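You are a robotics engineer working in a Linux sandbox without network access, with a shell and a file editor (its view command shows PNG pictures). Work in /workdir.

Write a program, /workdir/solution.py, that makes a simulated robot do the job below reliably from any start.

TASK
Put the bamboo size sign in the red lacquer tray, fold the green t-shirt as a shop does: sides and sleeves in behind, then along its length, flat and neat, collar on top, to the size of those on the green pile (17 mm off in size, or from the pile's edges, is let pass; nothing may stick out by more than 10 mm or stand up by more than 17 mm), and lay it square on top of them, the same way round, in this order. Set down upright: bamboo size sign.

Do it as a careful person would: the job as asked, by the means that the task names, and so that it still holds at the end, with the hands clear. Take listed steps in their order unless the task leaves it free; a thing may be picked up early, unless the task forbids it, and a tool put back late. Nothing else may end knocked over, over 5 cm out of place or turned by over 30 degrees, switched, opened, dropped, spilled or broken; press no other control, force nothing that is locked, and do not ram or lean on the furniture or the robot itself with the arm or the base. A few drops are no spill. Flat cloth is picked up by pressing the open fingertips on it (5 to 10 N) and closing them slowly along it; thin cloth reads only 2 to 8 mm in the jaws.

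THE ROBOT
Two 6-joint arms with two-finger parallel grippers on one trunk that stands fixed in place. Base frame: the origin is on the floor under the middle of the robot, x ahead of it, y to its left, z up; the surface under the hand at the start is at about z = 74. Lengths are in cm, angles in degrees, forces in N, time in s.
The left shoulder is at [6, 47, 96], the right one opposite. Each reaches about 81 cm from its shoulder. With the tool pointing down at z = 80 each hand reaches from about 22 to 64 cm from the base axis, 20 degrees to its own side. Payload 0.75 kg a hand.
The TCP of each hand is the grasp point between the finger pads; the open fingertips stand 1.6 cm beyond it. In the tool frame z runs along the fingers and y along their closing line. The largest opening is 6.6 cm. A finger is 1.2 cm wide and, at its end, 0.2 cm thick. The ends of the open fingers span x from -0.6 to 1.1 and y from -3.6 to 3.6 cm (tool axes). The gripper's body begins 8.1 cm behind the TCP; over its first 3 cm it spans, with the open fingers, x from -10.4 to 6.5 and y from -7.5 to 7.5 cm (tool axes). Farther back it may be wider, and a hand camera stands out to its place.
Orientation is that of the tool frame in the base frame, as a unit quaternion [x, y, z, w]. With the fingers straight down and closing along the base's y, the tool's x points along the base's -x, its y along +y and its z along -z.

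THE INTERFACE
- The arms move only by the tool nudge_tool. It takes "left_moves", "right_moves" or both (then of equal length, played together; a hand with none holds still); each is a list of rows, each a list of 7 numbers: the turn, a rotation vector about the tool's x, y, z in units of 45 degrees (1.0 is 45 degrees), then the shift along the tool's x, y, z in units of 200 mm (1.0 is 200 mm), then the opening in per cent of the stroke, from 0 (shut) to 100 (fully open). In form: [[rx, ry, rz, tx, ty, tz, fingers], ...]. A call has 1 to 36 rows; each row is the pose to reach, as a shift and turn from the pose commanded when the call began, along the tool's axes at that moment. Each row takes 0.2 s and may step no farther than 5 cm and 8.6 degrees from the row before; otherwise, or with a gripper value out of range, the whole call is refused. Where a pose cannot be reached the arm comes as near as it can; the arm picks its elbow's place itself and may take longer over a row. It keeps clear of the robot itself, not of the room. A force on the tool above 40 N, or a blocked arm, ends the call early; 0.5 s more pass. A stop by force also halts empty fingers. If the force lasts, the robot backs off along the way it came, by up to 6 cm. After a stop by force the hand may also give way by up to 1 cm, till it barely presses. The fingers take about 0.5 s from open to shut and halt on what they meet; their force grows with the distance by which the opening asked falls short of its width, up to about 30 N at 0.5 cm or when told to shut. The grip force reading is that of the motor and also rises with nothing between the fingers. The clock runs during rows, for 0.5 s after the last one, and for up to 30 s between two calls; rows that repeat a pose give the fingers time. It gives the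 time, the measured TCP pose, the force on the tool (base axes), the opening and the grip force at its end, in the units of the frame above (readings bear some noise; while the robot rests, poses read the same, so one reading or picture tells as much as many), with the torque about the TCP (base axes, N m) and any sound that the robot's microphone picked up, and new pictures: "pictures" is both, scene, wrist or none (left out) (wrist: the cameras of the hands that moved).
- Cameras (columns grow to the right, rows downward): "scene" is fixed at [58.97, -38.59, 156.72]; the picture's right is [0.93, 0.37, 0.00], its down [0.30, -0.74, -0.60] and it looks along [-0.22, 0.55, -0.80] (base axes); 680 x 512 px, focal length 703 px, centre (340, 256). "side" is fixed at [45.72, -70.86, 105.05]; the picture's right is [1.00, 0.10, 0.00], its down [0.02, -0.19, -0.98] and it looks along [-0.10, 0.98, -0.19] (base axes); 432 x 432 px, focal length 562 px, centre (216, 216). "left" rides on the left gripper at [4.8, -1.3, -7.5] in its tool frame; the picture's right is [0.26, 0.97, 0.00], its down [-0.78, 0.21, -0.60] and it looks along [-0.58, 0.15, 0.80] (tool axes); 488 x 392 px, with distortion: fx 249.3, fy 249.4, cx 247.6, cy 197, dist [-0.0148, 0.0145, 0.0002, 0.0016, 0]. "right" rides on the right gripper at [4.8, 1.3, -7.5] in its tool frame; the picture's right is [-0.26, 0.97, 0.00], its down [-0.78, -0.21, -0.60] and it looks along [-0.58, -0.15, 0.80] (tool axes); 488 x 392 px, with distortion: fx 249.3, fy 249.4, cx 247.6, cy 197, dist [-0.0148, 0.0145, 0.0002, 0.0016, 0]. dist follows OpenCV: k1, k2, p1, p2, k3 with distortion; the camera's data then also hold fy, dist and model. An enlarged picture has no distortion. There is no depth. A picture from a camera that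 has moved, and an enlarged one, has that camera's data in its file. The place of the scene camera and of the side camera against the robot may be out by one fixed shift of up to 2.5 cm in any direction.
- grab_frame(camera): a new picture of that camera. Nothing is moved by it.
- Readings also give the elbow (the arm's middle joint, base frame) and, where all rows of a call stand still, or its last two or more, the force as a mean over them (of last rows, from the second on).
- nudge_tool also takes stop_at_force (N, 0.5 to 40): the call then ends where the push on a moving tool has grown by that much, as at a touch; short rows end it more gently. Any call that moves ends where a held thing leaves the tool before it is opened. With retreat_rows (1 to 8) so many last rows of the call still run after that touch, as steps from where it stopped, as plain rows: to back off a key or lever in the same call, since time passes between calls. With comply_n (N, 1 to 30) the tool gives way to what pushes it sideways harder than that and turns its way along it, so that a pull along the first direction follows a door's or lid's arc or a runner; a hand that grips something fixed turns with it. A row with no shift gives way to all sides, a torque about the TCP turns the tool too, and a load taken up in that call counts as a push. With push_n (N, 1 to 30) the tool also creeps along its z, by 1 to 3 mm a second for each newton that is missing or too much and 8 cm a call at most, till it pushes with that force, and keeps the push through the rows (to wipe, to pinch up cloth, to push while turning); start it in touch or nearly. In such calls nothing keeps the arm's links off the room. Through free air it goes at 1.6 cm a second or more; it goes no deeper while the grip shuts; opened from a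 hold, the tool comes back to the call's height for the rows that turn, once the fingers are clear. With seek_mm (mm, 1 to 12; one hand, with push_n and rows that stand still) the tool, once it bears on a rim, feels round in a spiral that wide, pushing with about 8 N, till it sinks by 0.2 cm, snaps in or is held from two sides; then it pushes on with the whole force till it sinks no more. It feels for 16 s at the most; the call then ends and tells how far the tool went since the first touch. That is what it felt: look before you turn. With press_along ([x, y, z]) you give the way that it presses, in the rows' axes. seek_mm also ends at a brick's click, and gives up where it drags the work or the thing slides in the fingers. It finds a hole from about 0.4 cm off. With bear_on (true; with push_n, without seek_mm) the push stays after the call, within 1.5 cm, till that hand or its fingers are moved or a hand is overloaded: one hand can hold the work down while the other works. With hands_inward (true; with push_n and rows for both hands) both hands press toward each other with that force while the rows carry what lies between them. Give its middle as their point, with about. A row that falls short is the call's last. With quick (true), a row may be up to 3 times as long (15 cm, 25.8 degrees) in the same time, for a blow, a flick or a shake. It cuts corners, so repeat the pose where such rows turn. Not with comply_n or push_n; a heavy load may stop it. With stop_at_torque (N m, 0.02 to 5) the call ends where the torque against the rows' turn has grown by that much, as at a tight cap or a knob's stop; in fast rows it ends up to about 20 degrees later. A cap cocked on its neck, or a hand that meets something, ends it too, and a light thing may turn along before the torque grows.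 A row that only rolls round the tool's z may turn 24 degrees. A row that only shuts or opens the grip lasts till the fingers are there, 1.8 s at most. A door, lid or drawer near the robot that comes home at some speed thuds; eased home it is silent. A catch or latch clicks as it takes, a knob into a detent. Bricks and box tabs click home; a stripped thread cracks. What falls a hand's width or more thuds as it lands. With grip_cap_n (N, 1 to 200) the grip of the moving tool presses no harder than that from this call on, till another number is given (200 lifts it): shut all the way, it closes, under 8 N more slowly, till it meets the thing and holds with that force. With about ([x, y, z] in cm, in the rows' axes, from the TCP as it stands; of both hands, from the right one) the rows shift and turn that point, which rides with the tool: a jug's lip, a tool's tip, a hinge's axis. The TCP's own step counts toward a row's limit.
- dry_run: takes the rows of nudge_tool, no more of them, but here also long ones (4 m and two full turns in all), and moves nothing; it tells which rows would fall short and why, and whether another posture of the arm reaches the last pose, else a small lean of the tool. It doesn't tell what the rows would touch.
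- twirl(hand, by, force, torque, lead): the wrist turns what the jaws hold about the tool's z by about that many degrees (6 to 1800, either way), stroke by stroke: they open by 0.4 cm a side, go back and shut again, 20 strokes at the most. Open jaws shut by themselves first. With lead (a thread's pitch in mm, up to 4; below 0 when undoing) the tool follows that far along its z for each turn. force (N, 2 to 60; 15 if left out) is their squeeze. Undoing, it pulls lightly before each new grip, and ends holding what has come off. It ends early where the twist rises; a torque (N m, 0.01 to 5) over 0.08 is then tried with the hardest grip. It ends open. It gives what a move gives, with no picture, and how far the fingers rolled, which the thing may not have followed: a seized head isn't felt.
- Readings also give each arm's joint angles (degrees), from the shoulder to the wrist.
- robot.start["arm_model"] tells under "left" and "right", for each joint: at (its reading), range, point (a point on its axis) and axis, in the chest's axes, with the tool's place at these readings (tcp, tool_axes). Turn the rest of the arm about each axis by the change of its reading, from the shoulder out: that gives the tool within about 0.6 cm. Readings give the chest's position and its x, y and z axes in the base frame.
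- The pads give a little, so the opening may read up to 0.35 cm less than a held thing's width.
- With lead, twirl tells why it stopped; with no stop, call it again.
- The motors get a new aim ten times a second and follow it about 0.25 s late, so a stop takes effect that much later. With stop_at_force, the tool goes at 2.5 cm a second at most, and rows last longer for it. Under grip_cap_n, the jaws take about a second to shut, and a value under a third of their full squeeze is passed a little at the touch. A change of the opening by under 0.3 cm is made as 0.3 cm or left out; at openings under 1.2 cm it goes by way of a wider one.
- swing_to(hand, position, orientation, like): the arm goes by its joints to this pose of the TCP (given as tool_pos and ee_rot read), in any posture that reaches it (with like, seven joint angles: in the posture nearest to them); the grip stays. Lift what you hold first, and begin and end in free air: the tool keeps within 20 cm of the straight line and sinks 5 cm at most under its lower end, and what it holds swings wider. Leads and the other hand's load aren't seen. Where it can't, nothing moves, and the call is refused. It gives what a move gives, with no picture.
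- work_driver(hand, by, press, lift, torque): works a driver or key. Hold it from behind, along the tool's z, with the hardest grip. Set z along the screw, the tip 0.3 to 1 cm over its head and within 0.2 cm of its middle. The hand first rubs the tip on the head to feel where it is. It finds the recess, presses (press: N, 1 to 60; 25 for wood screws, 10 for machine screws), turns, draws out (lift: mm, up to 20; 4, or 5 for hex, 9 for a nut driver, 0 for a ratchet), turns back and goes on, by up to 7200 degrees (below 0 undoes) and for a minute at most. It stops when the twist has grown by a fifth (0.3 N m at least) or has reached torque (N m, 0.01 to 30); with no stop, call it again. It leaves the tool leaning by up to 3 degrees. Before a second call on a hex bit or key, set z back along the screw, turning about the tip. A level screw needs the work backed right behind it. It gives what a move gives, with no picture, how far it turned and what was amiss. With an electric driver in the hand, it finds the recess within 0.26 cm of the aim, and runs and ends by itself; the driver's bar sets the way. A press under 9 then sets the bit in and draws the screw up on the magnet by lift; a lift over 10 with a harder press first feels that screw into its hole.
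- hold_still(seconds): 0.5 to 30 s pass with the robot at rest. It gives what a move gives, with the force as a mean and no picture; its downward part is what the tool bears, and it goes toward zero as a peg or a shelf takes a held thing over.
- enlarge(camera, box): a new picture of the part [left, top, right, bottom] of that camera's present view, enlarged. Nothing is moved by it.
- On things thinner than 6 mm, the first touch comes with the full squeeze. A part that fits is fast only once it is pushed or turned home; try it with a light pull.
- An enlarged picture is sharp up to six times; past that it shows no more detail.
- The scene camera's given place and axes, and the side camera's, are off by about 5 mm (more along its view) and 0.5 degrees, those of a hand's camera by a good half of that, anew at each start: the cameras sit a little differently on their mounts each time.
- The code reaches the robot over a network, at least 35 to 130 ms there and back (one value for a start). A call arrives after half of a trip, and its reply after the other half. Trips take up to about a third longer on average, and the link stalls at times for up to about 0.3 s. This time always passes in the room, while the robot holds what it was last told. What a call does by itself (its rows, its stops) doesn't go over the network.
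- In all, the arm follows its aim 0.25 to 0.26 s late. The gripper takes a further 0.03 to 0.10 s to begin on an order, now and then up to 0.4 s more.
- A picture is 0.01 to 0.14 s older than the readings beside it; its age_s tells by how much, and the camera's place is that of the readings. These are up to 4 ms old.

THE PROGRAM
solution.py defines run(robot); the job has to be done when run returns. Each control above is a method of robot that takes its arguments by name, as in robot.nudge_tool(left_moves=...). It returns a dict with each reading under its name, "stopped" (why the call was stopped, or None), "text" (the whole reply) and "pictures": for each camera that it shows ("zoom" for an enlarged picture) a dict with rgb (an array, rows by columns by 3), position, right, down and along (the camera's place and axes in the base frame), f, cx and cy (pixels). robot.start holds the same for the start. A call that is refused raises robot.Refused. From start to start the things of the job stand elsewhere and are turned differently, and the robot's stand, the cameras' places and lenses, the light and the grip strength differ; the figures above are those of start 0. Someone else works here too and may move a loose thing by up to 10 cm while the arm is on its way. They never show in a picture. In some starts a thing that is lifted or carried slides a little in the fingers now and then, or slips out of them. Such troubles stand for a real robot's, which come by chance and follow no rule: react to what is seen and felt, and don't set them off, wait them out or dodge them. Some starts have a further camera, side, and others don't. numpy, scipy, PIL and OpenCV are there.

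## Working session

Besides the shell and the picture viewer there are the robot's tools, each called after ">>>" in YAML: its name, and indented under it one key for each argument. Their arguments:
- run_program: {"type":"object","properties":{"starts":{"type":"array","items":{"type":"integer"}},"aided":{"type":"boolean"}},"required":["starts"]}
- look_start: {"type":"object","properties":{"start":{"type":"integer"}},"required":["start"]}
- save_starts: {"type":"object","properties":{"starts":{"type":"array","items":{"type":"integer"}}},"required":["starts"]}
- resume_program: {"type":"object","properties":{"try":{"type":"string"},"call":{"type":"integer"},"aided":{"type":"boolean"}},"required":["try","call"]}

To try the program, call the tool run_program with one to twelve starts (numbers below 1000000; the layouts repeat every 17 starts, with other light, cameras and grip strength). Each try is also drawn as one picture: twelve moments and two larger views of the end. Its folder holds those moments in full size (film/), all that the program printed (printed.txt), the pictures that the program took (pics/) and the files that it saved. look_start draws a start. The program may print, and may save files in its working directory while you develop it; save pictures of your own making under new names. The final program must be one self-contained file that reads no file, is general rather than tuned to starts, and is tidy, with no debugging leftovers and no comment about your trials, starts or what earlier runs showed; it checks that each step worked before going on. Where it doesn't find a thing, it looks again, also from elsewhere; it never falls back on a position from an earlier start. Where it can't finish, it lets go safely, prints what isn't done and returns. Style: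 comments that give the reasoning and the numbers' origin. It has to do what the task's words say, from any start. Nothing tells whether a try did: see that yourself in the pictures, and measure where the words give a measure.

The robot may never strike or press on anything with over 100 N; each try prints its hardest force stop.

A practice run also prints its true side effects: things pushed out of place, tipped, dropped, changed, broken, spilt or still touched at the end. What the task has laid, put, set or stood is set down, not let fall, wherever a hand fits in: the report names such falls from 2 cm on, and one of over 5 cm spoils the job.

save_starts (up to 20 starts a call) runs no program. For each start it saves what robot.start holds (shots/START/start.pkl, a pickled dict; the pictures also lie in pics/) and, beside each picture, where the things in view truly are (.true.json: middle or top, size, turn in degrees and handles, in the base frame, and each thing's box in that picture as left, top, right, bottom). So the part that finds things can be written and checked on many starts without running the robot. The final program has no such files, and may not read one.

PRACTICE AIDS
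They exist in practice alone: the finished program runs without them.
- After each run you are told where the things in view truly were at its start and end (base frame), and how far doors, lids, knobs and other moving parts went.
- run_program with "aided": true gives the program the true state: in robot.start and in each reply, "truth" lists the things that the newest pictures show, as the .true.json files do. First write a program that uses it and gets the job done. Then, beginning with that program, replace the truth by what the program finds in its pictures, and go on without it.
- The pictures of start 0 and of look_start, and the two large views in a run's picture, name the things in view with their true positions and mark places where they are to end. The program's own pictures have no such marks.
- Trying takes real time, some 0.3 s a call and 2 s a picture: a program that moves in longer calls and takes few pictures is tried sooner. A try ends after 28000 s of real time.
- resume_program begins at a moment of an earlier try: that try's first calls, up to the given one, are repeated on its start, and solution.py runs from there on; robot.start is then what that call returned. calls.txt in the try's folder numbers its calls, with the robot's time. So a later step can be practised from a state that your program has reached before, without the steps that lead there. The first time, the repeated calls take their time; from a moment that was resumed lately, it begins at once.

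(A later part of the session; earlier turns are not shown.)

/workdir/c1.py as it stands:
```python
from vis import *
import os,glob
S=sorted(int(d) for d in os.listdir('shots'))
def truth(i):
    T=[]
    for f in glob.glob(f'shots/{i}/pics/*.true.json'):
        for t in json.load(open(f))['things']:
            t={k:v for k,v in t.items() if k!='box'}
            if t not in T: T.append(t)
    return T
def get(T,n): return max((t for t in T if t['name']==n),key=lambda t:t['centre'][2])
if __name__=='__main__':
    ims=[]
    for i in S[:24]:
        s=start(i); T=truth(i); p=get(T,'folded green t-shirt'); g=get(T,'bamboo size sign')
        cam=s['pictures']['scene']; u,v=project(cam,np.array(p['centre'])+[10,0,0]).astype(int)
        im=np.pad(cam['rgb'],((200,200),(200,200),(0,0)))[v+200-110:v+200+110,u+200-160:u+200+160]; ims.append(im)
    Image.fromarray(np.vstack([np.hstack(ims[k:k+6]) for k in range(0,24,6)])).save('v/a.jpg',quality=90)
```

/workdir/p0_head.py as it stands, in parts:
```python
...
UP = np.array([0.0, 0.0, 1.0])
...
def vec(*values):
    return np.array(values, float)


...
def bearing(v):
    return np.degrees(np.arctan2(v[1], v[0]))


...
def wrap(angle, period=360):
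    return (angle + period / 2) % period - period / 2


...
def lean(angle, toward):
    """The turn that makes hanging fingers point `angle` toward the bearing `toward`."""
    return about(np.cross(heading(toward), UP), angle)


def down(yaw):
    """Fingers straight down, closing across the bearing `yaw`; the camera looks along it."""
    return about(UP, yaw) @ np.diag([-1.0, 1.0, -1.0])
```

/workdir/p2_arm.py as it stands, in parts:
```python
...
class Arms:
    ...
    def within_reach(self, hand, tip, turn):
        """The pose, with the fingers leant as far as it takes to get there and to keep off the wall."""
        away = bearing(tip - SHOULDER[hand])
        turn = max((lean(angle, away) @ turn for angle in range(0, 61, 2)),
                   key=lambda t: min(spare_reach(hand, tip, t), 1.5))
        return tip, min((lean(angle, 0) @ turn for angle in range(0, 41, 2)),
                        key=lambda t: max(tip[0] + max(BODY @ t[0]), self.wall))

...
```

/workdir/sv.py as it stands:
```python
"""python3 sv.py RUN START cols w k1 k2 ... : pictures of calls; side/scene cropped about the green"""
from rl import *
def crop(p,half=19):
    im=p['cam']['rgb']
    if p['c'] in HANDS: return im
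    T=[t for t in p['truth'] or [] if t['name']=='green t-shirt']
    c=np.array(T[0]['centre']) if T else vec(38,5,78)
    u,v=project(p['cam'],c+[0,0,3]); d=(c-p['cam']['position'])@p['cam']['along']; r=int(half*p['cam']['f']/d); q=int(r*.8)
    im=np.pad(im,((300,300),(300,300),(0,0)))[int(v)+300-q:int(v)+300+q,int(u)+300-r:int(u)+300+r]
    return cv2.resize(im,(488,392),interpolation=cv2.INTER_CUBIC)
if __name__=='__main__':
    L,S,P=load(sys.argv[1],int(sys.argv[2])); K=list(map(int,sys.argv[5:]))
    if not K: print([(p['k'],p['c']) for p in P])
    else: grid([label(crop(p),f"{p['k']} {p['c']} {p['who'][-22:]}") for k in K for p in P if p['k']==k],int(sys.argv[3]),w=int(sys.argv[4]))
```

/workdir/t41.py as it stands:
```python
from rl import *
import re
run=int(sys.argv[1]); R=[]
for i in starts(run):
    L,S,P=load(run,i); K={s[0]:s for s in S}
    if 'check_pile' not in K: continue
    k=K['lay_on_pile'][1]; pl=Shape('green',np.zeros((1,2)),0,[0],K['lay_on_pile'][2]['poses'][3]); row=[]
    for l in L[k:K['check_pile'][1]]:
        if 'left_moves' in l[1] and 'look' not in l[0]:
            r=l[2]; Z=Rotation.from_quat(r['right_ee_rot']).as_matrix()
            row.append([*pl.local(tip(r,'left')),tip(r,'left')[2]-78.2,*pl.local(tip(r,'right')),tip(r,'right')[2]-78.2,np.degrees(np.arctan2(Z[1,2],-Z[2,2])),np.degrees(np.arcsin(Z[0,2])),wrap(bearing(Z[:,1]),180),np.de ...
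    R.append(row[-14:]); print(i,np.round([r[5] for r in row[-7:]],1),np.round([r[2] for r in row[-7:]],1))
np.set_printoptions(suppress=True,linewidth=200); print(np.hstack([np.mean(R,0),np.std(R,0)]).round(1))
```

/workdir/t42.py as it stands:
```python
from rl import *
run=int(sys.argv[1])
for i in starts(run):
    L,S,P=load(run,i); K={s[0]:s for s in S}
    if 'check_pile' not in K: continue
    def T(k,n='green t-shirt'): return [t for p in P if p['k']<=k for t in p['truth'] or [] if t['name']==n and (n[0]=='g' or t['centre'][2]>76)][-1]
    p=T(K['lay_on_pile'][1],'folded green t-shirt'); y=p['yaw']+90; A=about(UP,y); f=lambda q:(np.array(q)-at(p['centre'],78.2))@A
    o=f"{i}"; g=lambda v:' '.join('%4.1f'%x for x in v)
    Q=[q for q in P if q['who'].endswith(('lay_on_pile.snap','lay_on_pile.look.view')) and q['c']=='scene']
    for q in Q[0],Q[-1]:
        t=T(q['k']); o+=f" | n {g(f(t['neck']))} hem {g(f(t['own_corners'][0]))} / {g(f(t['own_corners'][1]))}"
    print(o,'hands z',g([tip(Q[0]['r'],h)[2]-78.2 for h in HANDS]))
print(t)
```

```bash
cd /workdir && python3 fin.py 19; python3 t41.py 19; python3 t42.py 19; cat ends.py who.py; python3 ends.py 19 4 lay_on_pile.look:left:0
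```

```text
408 FL[ 9.8 10. ] FR[ 9.  -8.1] NL[-10.7   9.9] NR[-12.1  -7.1] neck[10.2  0.1] ctr[-1.8  1.1] yaw -1 top 3.3 grip  hem 0.3/0.62
409 FL[ 8.8 10.8] FR[11.1 -7.6] NL[-11.6   8. ] NR[-9.7 -8.4] neck[11.   1.1] ctr[-1.3  0.5] yaw 5 top 3.5 grip  hem 0.29/0.29
410 FL[10.3  9.1] FR[10.5 -7.9] NL[-9.1  9.6] NR[-11.4  -7.8] neck[ 9.9 -2.4] ctr[-1.1  0.4] yaw -1 top 3.3 grip  hem 0.35/0.35
411 FL[ 8.4 10. ] FR[10.3 -7.7] NL[-11.   8.] NR[-10.8  -8.3] neck[10.  -0.9] ctr[-1.5  0.2] yaw 4 top 3.5 grip  hem 0.48/0.35
412 FL[9.4 9.3] FR[ 8.5 -7.1] NL[-11.2   9.2] NR[-11.2  -8.9] neck[8.7 1.8] ctr[-2.   0.5] yaw 3 top 3.5 grip  hem 0.31/0.37
413 FL[8.8 9.8] FR[ 8.2 -8.1] NL[-11.4   8. ] NR[-10.9  -9.5] neck[9.8 0.9] ctr[-2.  -0.1] yaw 5 top 3.8 grip  hem 0.35/0.35
416 FL[10.1  6.6] FR[10.2 -9.2] NL[-9.5  8.4] NR[-11.6  -8.7] neck[ 9.6 -3.4] ctr[-1.6 -1. ] yaw -3 top 3.3 grip  hem 0.29/0.29
418 FL[9.  8.4] FR[11.2 -7.9] NL[-10.6   7.5] NR[-11.5  -9. ] neck[ 9.8 -2.5] ctr[-1.6 -0.7] yaw 3 top 3.4 grip  hem 0.36/0.35
420 FL[ 8.6 10.1] FR[ 9.1 -8.9] NL[-11.1   8.5] NR[-12.   -8.5] neck[ 9.5 -1.7] ctr[-2.   0.5] yaw 2 top 3.3 grip  hem 0.32/0.44
422 FL[9.  8.2] FR[ 8.6 -8.5] NL[-11.6   8.4] NR[-12.5  -8.7] neck[ 8.9 -0.8] ctr[-2.5  0.1] yaw 0 top 3.4 grip  hem 0.57/0.34
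423 FL[9.1 8.7] FR[ 8.5 -7.5] NL[-10.6   9.2] NR[-12.4  -8.6] neck[ 8.8 -0.4] ctr[-2.6  0.2] yaw 1 top 3.3 grip  hem 0.43/0.4
424 FL[ 9.8 10.5] FR[ 9.7 -8.4] NL[-10.4   8.9] NR[-11.1  -9. ] neck[10.5  0.7] ctr[-1.3  0.4] yaw 3 top 3.3 grip  hem 0.34/0.27
408 [2.6 2.2 1.3 7.7 5.6 0.7 5.5] [2.1 2.1 2.4 9.1 6.4 2.4 8.6]
409 [1.3 1.4 1.  7.5 5.2 0.7 5.3] [2.1 2.1 2.6 9.1 6.1 2.2 8.3]
410 [1.9 1.9 1.1 7.5 5.2 0.6 5.5] [2.  2.  2.4 9.  5.5 1.7 7.8]
411 [2.4 2.3 1.6 7.6 5.4 1.3 5.8] [2.  2.  2.4 8.9 5.2 1.5 7.7]
412 [2.1 2.  1.2 7.  5.5 1.  5.6] [2.  2.  2.2 8.9 5.7 1.6 7.9]
413 [2.6 2.5 1.6 8.  5.6 0.5 5.3] [2.  2.  2.3 8.9 5.4 1.7 8. ]
416 [1.7 1.6 0.8 7.1 4.5 0.5 5.2] [2.1 2.1 2.4 9.  6.3 2.5 8.7]
418 [2.4 1.9 1.1 7.  6.  1.2 6.2] [1.9 1.9 2.1 8.6 6.5 2.6 8.8]
420 [2.1 1.6 1.2 6.9 4.9 1.3 6. ] [2.3 2.2 2.6 9.2 6.2 1.9 7.8]
422 [2.4 2.1 1.3 7.3 5.  1.  5.5] [2.  2.  2.5 9.1 5.5 1.7 7.8]
423 [2.7 2.4 1.5 7.4 5.  1.2 5.7] [2.1 2.  2.5 9.1 5.8 2.2 8.4]
424 [1.9 1.8 0.8 7.1 4.8 0.2 4.8] [2.2 2.  2.4 9.  6.1 1.8 7.8]
[[ 10.  -18.2  -3.5   9.8 -29.2  -3.7  27.9 -23.8   0.2 -26.5   3.5   1.4   0.4   3.6   1.4   0.4   1.1   1.    3.3   1.6]
 [ 10.1 -18.2  -1.4   9.9 -29.3  -1.7  27.6 -21.9   0.2 -24.3   3.2   1.4   7.    3.3   1.4   7.    1.9   6.    3.3   7.1]
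 [ 12.4 -16.   21.5  12.2 -28.1  21.8  26.4   0.7  -0.3   2.    2.6   6.1   0.3   2.8   6.3   0.4  13.8   5.7   3.6   9.7]
 [ 14.4   5.3  17.7  13.9  -6.5  17.4  62.2  17.2  -8.3  22.3   0.4   0.5   0.4   0.4   0.7   0.4   7.7   2.4   3.4   6. ]
 [ 14.4   5.7  15.7  13.9  -6.1  15.3  62.5  17.3  -8.5  22.4   0.4   0.3   0.3   0.3   0.6   0.7   7.9   2.2   3.2   6.3]
 [ -1.2   6.4   6.9  -1.8  -6.3   7.3  30.6   9.3  -1.2  10.1   0.4   0.4   0.3   0.4   0.7   0.3   3.4   2.    4.    1.8]
 [ -2.5   6.1   4.2  -3.   -6.4   4.1  26.6  12.3  -0.9  13.3   0.4   0.4   0.1   0.3   0.7   0.3   3.4   2.2   4.3   1.4]
 [ -7.3   6.2   2.1  -7.4  -6.3   2.2  28.8  -5.    0.3  -5.5   0.4   0.3   0.1   0.3   0.7   0.4   3.7   1.8   4.    1.7]
 [ -7.4   6.2   2.   -7.4  -6.4   2.   28.6  -5.3   0.3  -5.8   0.4   0.3   0.1   0.4   0.8   0.3   3.5   1.9   3.9   1.6]
 [-10.2   6.4   2.4 -10.1  -6.8   1.2  27.6  -5.5   0.   -6.1   0.3   0.4   0.1   0.5   0.9   0.3   3.7   1.9   3.8   1.7]
 [-10.2   6.5   9.  -10.2  -6.8   7.3  27.2  -5.9   0.6  -6.3   0.3   0.3   0.1   0.4   0.9   0.3   3.3   1.9   3.8   1.5]
 [ -7.8   6.    5.9  -8.7  -6.9   5.2  25.4  -3.8   0.2  -4.1   0.4   0.7   0.4   0.5   0.8   0.4   3.5   2.    3.8   1.3]
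 [ -7.6   5.7   2.   -8.3  -6.    0.8  25.7  -3.4  -0.2  -4.    0.5   0.7   0.4   0.5   0.9   0.4   3.5   1.9   3.7   1.2]
 [ -7.8   5.8   8.1  -8.2  -6.    5.5  28.6  -2.9   0.2  -3.2   0.5   0.7   0.4   0.5   0.9   0.4   4.    2.1   3.8   1.5]]
408 | n 15.7  1.3 -3.8 hem 12.7  5.0 -1.6 / 13.2 -0.7 -0.7 | n 10.2 -0.2  0.1 hem  8.7  5.1  0.6 /  6.6 -2.8  0.5 hands z 15.9 14.6
409 | n 15.1 -0.0 -3.8 hem 12.5  4.2 -0.9 / 12.4 -2.0  0.0 | n 11.0  1.0  0.1 hem  7.8  6.4  0.5 /  7.0 -2.4  0.4 hands z 16.0 15.7
410 | n 19.0 -4.6 -2.0 hem 13.8  3.0 -3.1 / 16.6 -3.8 -0.7 | n 10.0 -2.9  0.3 hem 10.0  5.1  0.6 /  8.3 -3.8  1.2 hands z 15.0 15.5
411 | n 15.3  0.7 -4.0 hem 12.0  7.6 -2.5 / 14.2 -3.4  1.7 | n 10.0 -0.9  0.1 hem  8.7  8.6  0.4 /  3.9 -5.0  2.2 hands z 15.8 14.8
412 | n 16.5  1.3 -1.8 hem 12.6  3.1 -2.8 / 14.5 -2.8 -1.4 | n  8.8  1.8  1.6 hem 10.0  3.8  1.0 /  9.1 -3.1  1.4 hands z 15.9 15.8
413 | n 15.7  0.5 -3.6 hem 13.4  2.9 -2.1 / 12.7 -3.1 -0.6 | n  9.8  0.8  0.2 hem  8.6  3.6  1.0 /  6.5 -2.5  0.9 hands z 15.5 14.4
416 | n 17.1 -2.1 -2.0 hem 12.9  0.6 -0.6 / 15.3 -3.8 -0.2 | n  9.5 -3.6  0.1 hem  8.2  0.7  0.5 /  7.4 -6.1  0.4 hands z 15.8 15.7
418 | n 18.2 -2.9 -1.6 hem 12.3  2.6 -1.9 / 14.9 -2.6  0.0 | n  9.7 -2.6  0.1 hem  9.1  3.9  0.2 /  7.9 -3.7  0.4 hands z 16.2 16.5
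420 | n 15.4 -0.4 -3.0 hem 12.9  4.2 -1.9 / 10.0 -0.5  0.1 | n  9.4 -1.8  0.1 hem  8.4  5.4  0.2 /  7.2 -1.3  0.5 hands z 15.5 14.6
422 | n 16.6 -0.4 -2.6 hem 11.8  2.0 -0.7 / 14.6 -1.8  0.0 | n  8.8 -0.9  0.1 hem  7.7  2.1  1.0 /  6.7 -3.7  1.6 hands z 16.0 16.0
423 | n 17.3 -0.5 -2.6 hem 12.2  1.4 -2.3 / 14.8 -2.2 -0.2 | n  8.8 -0.4  0.5 hem  8.3  1.3  0.6 /  6.7 -4.4  1.3 hands z 15.5 15.7
424 | n 15.7  0.1 -3.9 hem 13.4  5.7 -3.5 / 12.8 -2.3 -0.1 | n 10.5  0.6  0.1 hem  9.6  6.9  0.4 /  6.4 -3.0  1.1 hands z 15.7 14.6
{'name': 'green t-shirt', 'centre': [36.6, 23.7, 79.6], 'corners': [[28.8, 33.4, 79.2], [25.6, 15.9, 79.8], [46.3, 13.4, 78.9], [49.0, 32.2, 78.7]], 'top_z': 81.5, 'own_corners': [[48.4, 28.7, 78.6], [43.8, 19.3, 79.3], [38.7, 27.9, 79.9], [42.3, 19.0, 80.5]], 'lies_open': 0.3, 'neck': [48.4, 22.3, 78.3]}
"""python3 ends.py RUN cols 'who:cam:index,...' [starts] : views rectified in the true pile frame, with its outline"""
from rl import *
run=int(sys.argv[1]); ims=[]; s=float(os.environ.get('S',15)); Z=float(os.environ.get('Z',79.5))
for i in list(map(int,sys.argv[4:])) or starts(run):
    L,S,P=load(run,i); st=S[1][2]
    for spec in sys.argv[3].split(','):
        w,c,n=spec.split(':'); Q=[p for p in P if w in p['who'] and p['c']==c]
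        if not Q: continue
        p=Q[int(n)]; pl=[t for q in P if q['k']<=p['k']+3 for t in q['truth'] or [] if t['name']=='folded green t-shirt' and t['centre'][2]>76][-1]
        v=mkview(p,st,'look' in w or c=='scene'); o,ax=v.camera(); cam={**v.picture,'position':o,'right':ax[:,0],'down':ax[:,1],'along':ax[:,2]}
        A,B=np.meshgrid(np.arange(15,-15,-1/s),np.arange(13,-13,-1/s),indexing='ij'); y=pl['yaw']+90
        uv=(project(cam,at(pl['centre'],Z)+A[...,None]*heading(y)+B[...,None]*heading(y+90))-.5).astype(np.float32)
        im=cv2.remap(cam['rgb'],uv[...,0],uv[...,1],cv2.INTER_CUBIC); g=np.median(im[100:-100,100:-100,1]); im=np.clip((im-.45*g)*170/(.55*g),0,255).astype(np.uint8)
        cv2.rectangle(im,(int((13-9.45)*s),int((15-11.45)*s)),(int((13+9.45)*s),int((15+11.45)*s)),(255,0,0),1)
        ims.append(label(im,f'{i} {c}'))
grid(ims,int(sys.argv[2]))
"""python3 who.py RUN cols w 'who:cam:index,...' starts : pictures chosen by caller name"""
from sv import *
run=int(sys.argv[1]); ims=[]
for i in list(map(int,sys.argv[5:])) or starts(run):
    L,S,P=load(run,i)
    for spec in sys.argv[4].split(','):
        w,c,n,*h=spec.split(':'); Q=[p for p in P if w in p['who'] and p['c']==c]
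        try: p=Q[int(n)]; ims.append(label(crop(p,*map(float,h)),f"{i} #{p['k']}"))
        except IndexError: ims.append(np.zeros((392,488,3),np.uint8))
grid(ims,int(sys.argv[2]),w=int(sys.argv[3]))
```

View /workdir/v/a.jpg

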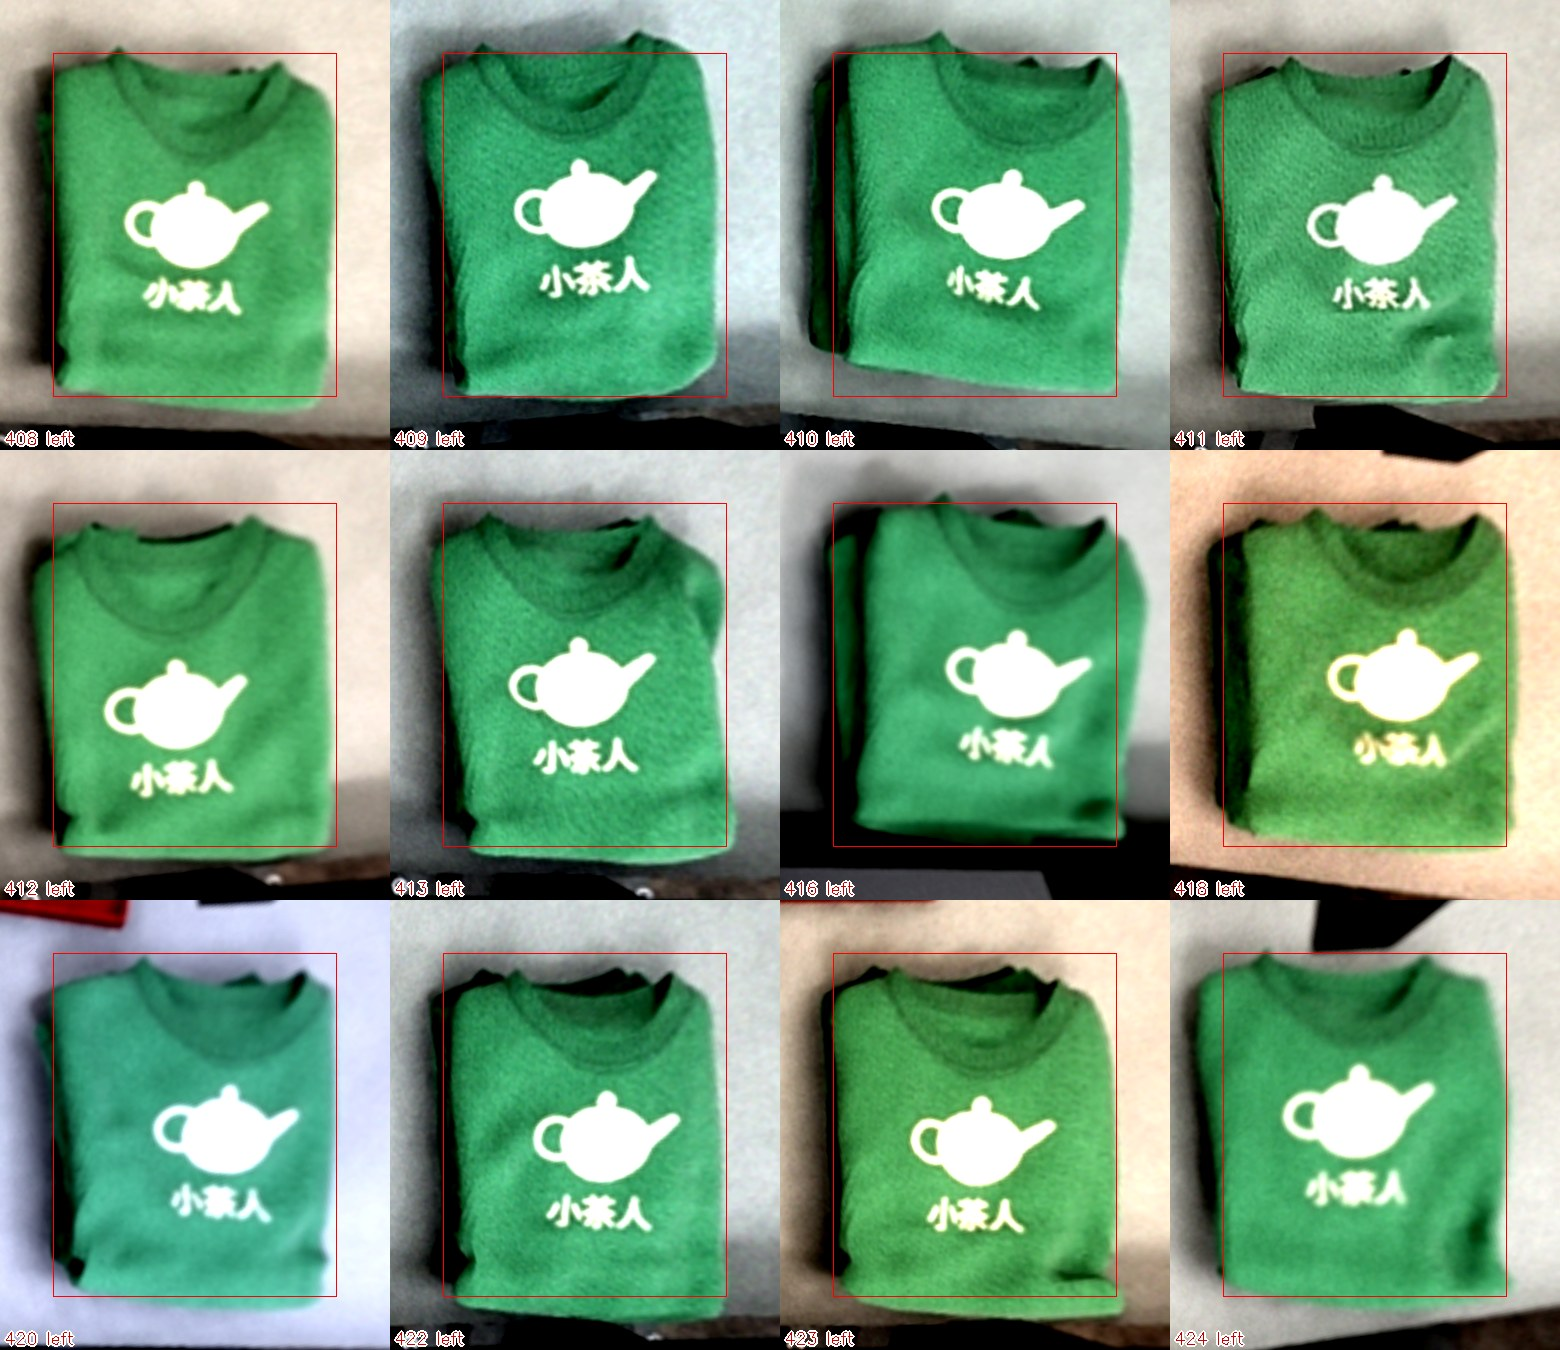

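```bash
cd /workdir && for d in runs/019_*; do echo $d $(grep '# grips' $d/log.txt | tr -d '\n' | sed 's/# grips//g'); done; python3 t36.py 19 | tail -16; cat ed.py; python3 who.py 19 4 420 'lay_on_pile.snap:scene:0:22' 
```

```text
runs/019_start408 [2.42, -5.11] [2.81, 5.27] [4.38, -6.0] [4.28, 5.88]
runs/019_start409 [2.42, -5.22] [2.8, 4.76] [4.04, -5.59] [4.51, 5.42]
runs/019_start410 [3.08, -5.01] [2.88, 5.27] [4.82, -5.48] [4.3, 5.9]
runs/019_start411 [2.63, -5.66] [3.45, 5.6] [3.89, -5.74] [4.84, 5.25]
runs/019_start412 [2.6, -5.4] [2.64, 6.1] [4.05, -6.09] [4.47, 5.74]
runs/019_start413 [3.04, -5.18] [3.09, 5.33] [4.04, -5.56] [4.52, 5.82]
runs/019_start416 [2.81, -4.54] [2.49, 5.73] [4.49, -5.69] [4.51, 5.55]
runs/019_start418 [2.66, -4.86] [2.47, 5.87] [4.47, -5.65] [4.39, 5.95]
runs/019_start420 [2.88, -5.18] [2.72, 5.57] [4.34, -5.97] [4.22, 6.27]
runs/019_start422 [2.95, -5.29] [3.16, 5.76] [4.19, -5.75] [4.24, 6.12]
runs/019_start423 [2.46, -5.9] [2.83, 6.03] [4.29, -6.14] [4.08, 6.08]
runs/019_start424 [2.88, -5.54] [3.1, 4.86] [4.34, -5.94] [4.63, 5.34]
408 grip depth 2.6 skew -0.4 aside  0.1 | land -4.4 skew  0.5 aside -0.1 | scissor -2.0 hem past neck -1.1 len 20.9
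409 grip depth 2.6 skew -0.4 aside -0.2 | land -4.2 skew  0.4 aside -0.3 | scissor -0.4 hem past neck -1.9 len 20.9
410 grip depth 3.0 skew  0.2 aside  0.1 | land -4.8 skew -0.2 aside -0.0 | scissor  0.1 hem past neck -0.1 len 20.3
411 grip depth 3.0 skew -0.8 aside -0.0 | land -4.6 skew  0.7 aside -0.1 | scissor  2.0 hem past neck -3.0 len 20.2
412 grip depth 2.6 skew -0.0 aside  0.4 | land -4.4 skew  0.1 aside  0.4 | scissor  0.2 hem past neck  2.1 len 19.2
413 grip depth 3.1 skew -0.1 aside  0.1 | land -4.6 skew -0.1 aside  0.1 | scissor -0.3 hem past neck -0.8 len 20.6
416 grip depth 2.7 skew  0.3 aside  0.6 | land -4.2 skew -0.6 aside  0.4 | scissor  0.2 hem past neck -0.9 len 20.5
418 grip depth 2.6 skew  0.2 aside  0.5 | land -4.1 skew -0.2 aside  0.5 | scissor -0.3 hem past neck  0.2 len 20.4
420 grip depth 2.8 skew  0.2 aside  0.2 | land -4.7 skew -0.4 aside -0.5 | scissor -1.4 hem past neck -0.3 len 20.1
422 grip depth 3.1 skew -0.2 aside  0.2 | land -4.6 skew  0.2 aside  0.3 | scissor -0.2 hem past neck -0.7 len 20.8
423 grip depth 2.6 skew -0.4 aside  0.1 | land -4.6 skew  0.2 aside  0.2 | scissor  0.0 hem past neck  0.1 len 20.0
424 grip depth 3.0 skew -0.2 aside -0.3 | land -4.7 skew  0.0 aside  0.0 | scissor  0.5 hem past neck -1.1 len 20.4
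[ 2.8  -0.13  0.14 -4.51  0.05  0.07 -0.11 -0.63 20.36] [0.2  0.32 0.26 0.23 0.36 0.28 0.94 1.19 0.43]
[0.   1.73] 0.85
[-0.23  2.23 -2.19 -3.2 ] 0.74
[19.42  0.33] 0.43
def rep(f,a,b):
    s=open(f).read(); assert s.count(a)==1,(a,s.count(a)); open(f,'w').write(s.replace(a,b))
def between(f,a,b,new):
    s=open(f).read(); i=s.index(a); j=s.index(b,i+1); open(f,'w').write(s[:i]+new+s[j:])
```

View /workdir/v/a.jpg

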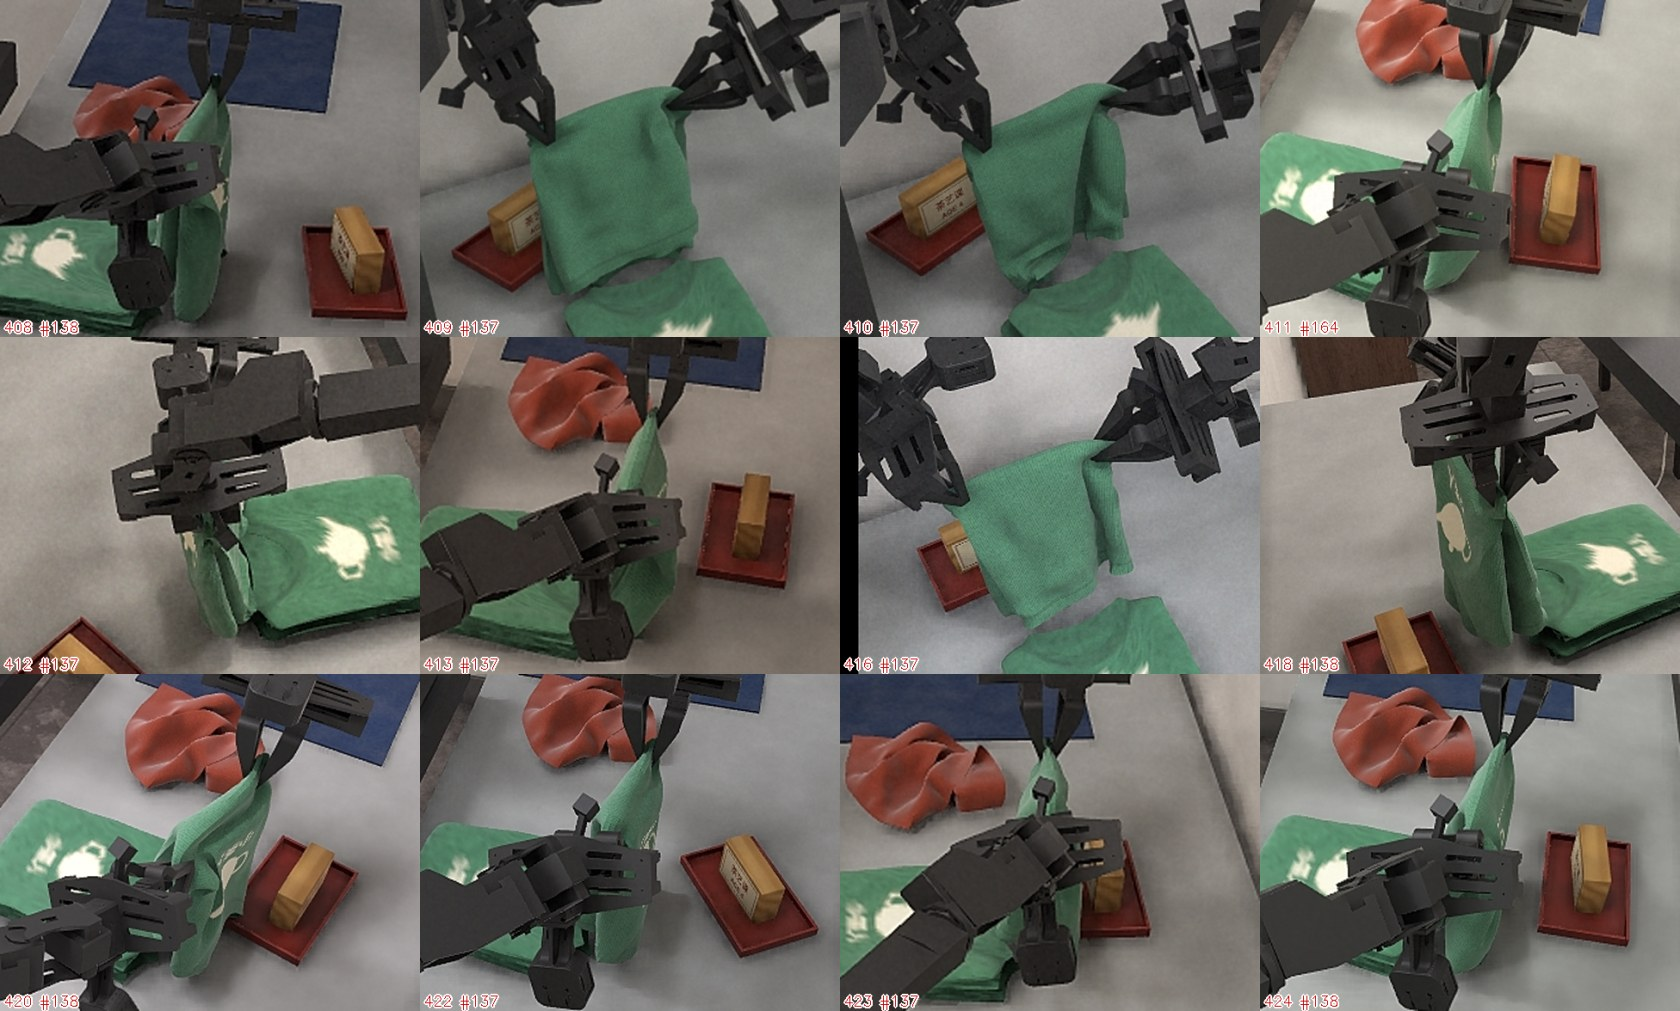

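```bash
cd /workdir && cat > t43.py <<'EOF'
from c2 import *
import sys
G={}; exec(open('p0_head.py').read()+open('p1_vis.py').read()+open('p2_arm.py').read(),G)
class A: wall=70
wr=lambda *a:G['Arms'].within_reach(A,*a); lean=G['lean']; down=G['down']
for px in (33,38):
  for py in (22.5,21):
    for rl in (23,30):
      print('pile',px,py,'lean',rl)
      for al,up,angs in ((3,22.7,(0,35,45)),(2,15.1,(0,25,35,45)),(-1,15.3,(0,30)),(-5.5,14.4,(0,22)),(-10.3,11,(3,15)),(-13.2,7,(7,12))):
        o=''
        for a in angs:
            tip=vec(px+11.45+al,py-7.4,78.2+up); t=wr('right',tip,lean(a,0)@lean(rl,90)@down(-90))[1]
            n=t[:,1]; g=-UP-n*(-UP@n); g/=np.linalg.norm(g)
            o+=f' | a={a}: roll {np.degrees(np.arccos(g@t[:,2])):.0f} pad yaw {wrap(bearing(n),180):.0f} pitch {np.degrees(np.arcsin(n[2])):.0f}'
        print('  ',al,up,o)
EOF
python3 t43.py
```

```text
pile 33 22.5 lean 23
   3 22.7  | a=0: roll 60 pad yaw -7 pitch 22 | a=35: roll 49 pad yaw -17 pitch 45 | a=45: roll 45 pad yaw -16 pitch 52
   2 15.1  | a=0: roll 51 pad yaw -4 pitch 17 | a=25: roll 41 pad yaw -9 pitch 34 | a=35: roll 39 pad yaw -10 pitch 42 | a=45: roll 33 pad yaw -7 pitch 49
   -1 15.3  | a=0: roll 46 pad yaw -3 pitch 13 | a=30: roll 36 pad yaw -7 pitch 36
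   -5.5 14.4  | a=0: roll 39 pad yaw -1 pitch 8 | a=22: roll 31 pad yaw -3 pitch 26
   -10.3 11  | a=3: roll 30 pad yaw -1 pitch 6 | a=15: roll 27 pad yaw -1 pitch 17
   -13.2 7  | a=7: roll 23 pad yaw 0 pitch 7 | a=12: roll 23 pad yaw 0 pitch 12
pile 33 22.5 lean 30
   3 22.7  | a=0: roll 61 pad yaw -5 pitch 19 | a=35: roll 46 pad yaw -10 pitch 42 | a=45: roll 43 pad yaw -10 pitch 50
   2 15.1  | a=0: roll 54 pad yaw -3 pitch 15 | a=25: roll 42 pad yaw -6 pitch 31 | a=35: roll 39 pad yaw -5 pitch 39 | a=45: roll 32 pad yaw -2 pitch 46
   -1 15.3  | a=0: roll 49 pad yaw -2 pitch 11 | a=30: roll 34 pad yaw -2 pitch 32
   -5.5 14.4  | a=0: roll 41 pad yaw -1 pitch 6 | a=22: roll 32 pad yaw -1 pitch 23
   -10.3 11  | a=3: roll 32 pad yaw -0 pitch 4 | a=15: roll 30 pad yaw 0 pitch 15
   -13.2 7  | a=7: roll 30 pad yaw 0 pitch 7 | a=12: roll 30 pad yaw 0 pitch 12
pile 33 21 lean 23
   3 22.7  | a=0: roll 54 pad yaw -5 pitch 19 | a=35: roll 41 pad yaw -11 pitch 43 | a=45: roll 39 pad yaw -12 pitch 51
   2 15.1  | a=0: roll 47 pad yaw -3 pitch 15 | a=25: roll 37 pad yaw -7 pitch 32 | a=35: roll 32 pad yaw -5 pitch 39 | a=45: roll 28 pad yaw -4 pitch 47
   -1 15.3  | a=0: roll 44 pad yaw -2 pitch 12 | a=30: roll 29 pad yaw -3 pitch 33
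   -5.5 14.4  | a=0: roll 37 pad yaw -1 pitch 8 | a=22: roll 27 pad yaw -1 pitch 24
   -10.3 11  | a=3: roll 27 pad yaw -0 pitch 5 | a=15: roll 23 pad yaw 0 pitch 15
   -13.2 7  | a=7: roll 23 pad yaw 0 pitch 7 | a=12: roll 23 pad yaw 0 pitch 12
pile 33 21 lean 30
   3 22.7  | a=0: roll 57 pad yaw -4 pitch 17 | a=35: roll 41 pad yaw -7 pitch 40 | a=45: roll 37 pad yaw -5 pitch 48
   2 15.1  | a=0: roll 50 pad yaw -2 pitch 13 | a=25: roll 38 pad yaw -3 pitch 29 | a=35: roll 32 pad yaw -1 pitch 36 | a=45: roll 30 pad yaw 0 pitch 45
   -1 15.3  | a=0: roll 45 pad yaw -1 pitch 9 | a=30: roll 30 pad yaw 0 pitch 30
   -5.5 14.4  | a=0: roll 39 pad yaw -0 pitch 5 | a=22: roll 30 pad yaw 0 pitch 22
   -10.3 11  | a=3: roll 30 pad yaw 0 pitch 3 | a=15: roll 30 pad yaw 0 pitch 15
   -13.2 7  | a=7: roll 30 pad yaw 0 pitch 7 | a=12: roll 30 pad yaw 0 pitch 12
pile 38 22.5 lean 23
   3 22.7  | a=0: roll 71 pad yaw -13 pitch 29 | a=35: roll 63 pad yaw -27 pitch 48 | a=45: roll 64 pad yaw -33 pitch 55
   2 15.1  | a=0: roll 61 pad yaw -8 pitch 24 | a=25: roll 50 pad yaw -14 pitch 38 | a=35: roll 49 pad yaw -17 pitch 45 | a=45: roll 48 pad yaw -19 pitch 53
   -1 15.3  | a=0: roll 56 pad yaw -6 pitch 20 | a=30: roll 44 pad yaw -12 pitch 40
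   -5.5 14.4  | a=0: roll 47 pad yaw -3 pitch 14 | a=22: roll 37 pad yaw -6 pitch 29
   -10.3 11  | a=3: roll 37 pad yaw -2 pitch 10 | a=15: roll 32 pad yaw -3 pitch 20
   -13.2 7  | a=7: roll 28 pad yaw -1 pitch 10 | a=12: roll 27 pad yaw -1 pitch 14
pile 38 22.5 lean 30
   3 22.7  | a=0: roll 76 pad yaw -12 pitch 28 | a=35: roll 61 pad yaw -21 pitch 47 | a=45: roll 58 pad yaw -21 pitch 54
   2 15.1  | a=0: roll 64 pad yaw -7 pitch 22 | a=25: roll 52 pad yaw -11 pitch 36 | a=35: roll 48 pad yaw -11 pitch 43 | a=45: roll 43 pad yaw -9 pitch 50
   -1 15.3  | a=0: roll 57 pad yaw -4 pitch 17 | a=30: roll 45 pad yaw -8 pitch 37
   -5.5 14.4  | a=0: roll 49 pad yaw -2 pitch 11 | a=22: roll 40 pad yaw -4 pitch 27
   -10.3 11  | a=3: roll 39 pad yaw -1 pitch 8 | a=15: roll 34 pad yaw -1 pitch 17
   -13.2 7  | a=7: roll 30 pad yaw 0 pitch 7 | a=12: roll 30 pad yaw 0 pitch 12
pile 38 21 lean 23
   3 22.7  | a=0: roll 66 pad yaw -11 pitch 28 | a=35: roll 54 pad yaw -21 pitch 47 | a=45: roll 54 pad yaw -24 pitch 55
   2 15.1  | a=0: roll 55 pad yaw -6 pitch 22 | a=25: roll 47 pad yaw -13 pitch 37 | a=35: roll 43 pad yaw -13 pitch 44 | a=45: roll 38 pad yaw -12 pitch 51
   -1 15.3  | a=0: roll 50 pad yaw -4 pitch 18 | a=30: roll 37 pad yaw -8 pitch 37
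   -5.5 14.4  | a=0: roll 44 pad yaw -2 pitch 12 | a=22: roll 35 pad yaw -5 pitch 28
   -10.3 11  | a=3: roll 34 pad yaw -1 pitch 9 | a=15: roll 29 pad yaw -2 pitch 18
   -13.2 7  | a=7: roll 25 pad yaw -0 pitch 8 | a=12: roll 23 pad yaw 0 pitch 12
pile 38 21 lean 30
   3 22.7  | a=0: roll 69 pad yaw -9 pitch 26 | a=35: roll 53 pad yaw -15 pitch 45 | a=45: roll 48 pad yaw -14 pitch 52
   2 15.1  | a=0: roll 58 pad yaw -5 pitch 20 | a=25: roll 48 pad yaw -9 pitch 35 | a=35: roll 43 pad yaw -8 pitch 42 | a=45: roll 37 pad yaw -5 pitch 48
   -1 15.3  | a=0: roll 54 pad yaw -3 pitch 16 | a=30: roll 40 pad yaw -5 pitch 35
   -5.5 14.4  | a=0: roll 45 pad yaw -1 pitch 9 | a=22: roll 36 pad yaw -2 pitch 25
   -10.3 11  | a=3: roll 35 pad yaw -0 pitch 6 | a=15: roll 30 pad yaw 0 pitch 15
   -13.2 7  | a=7: roll 30 pad yaw 0 pitch 7 | a=12: roll 30 pad yaw 0 pitch 12
```

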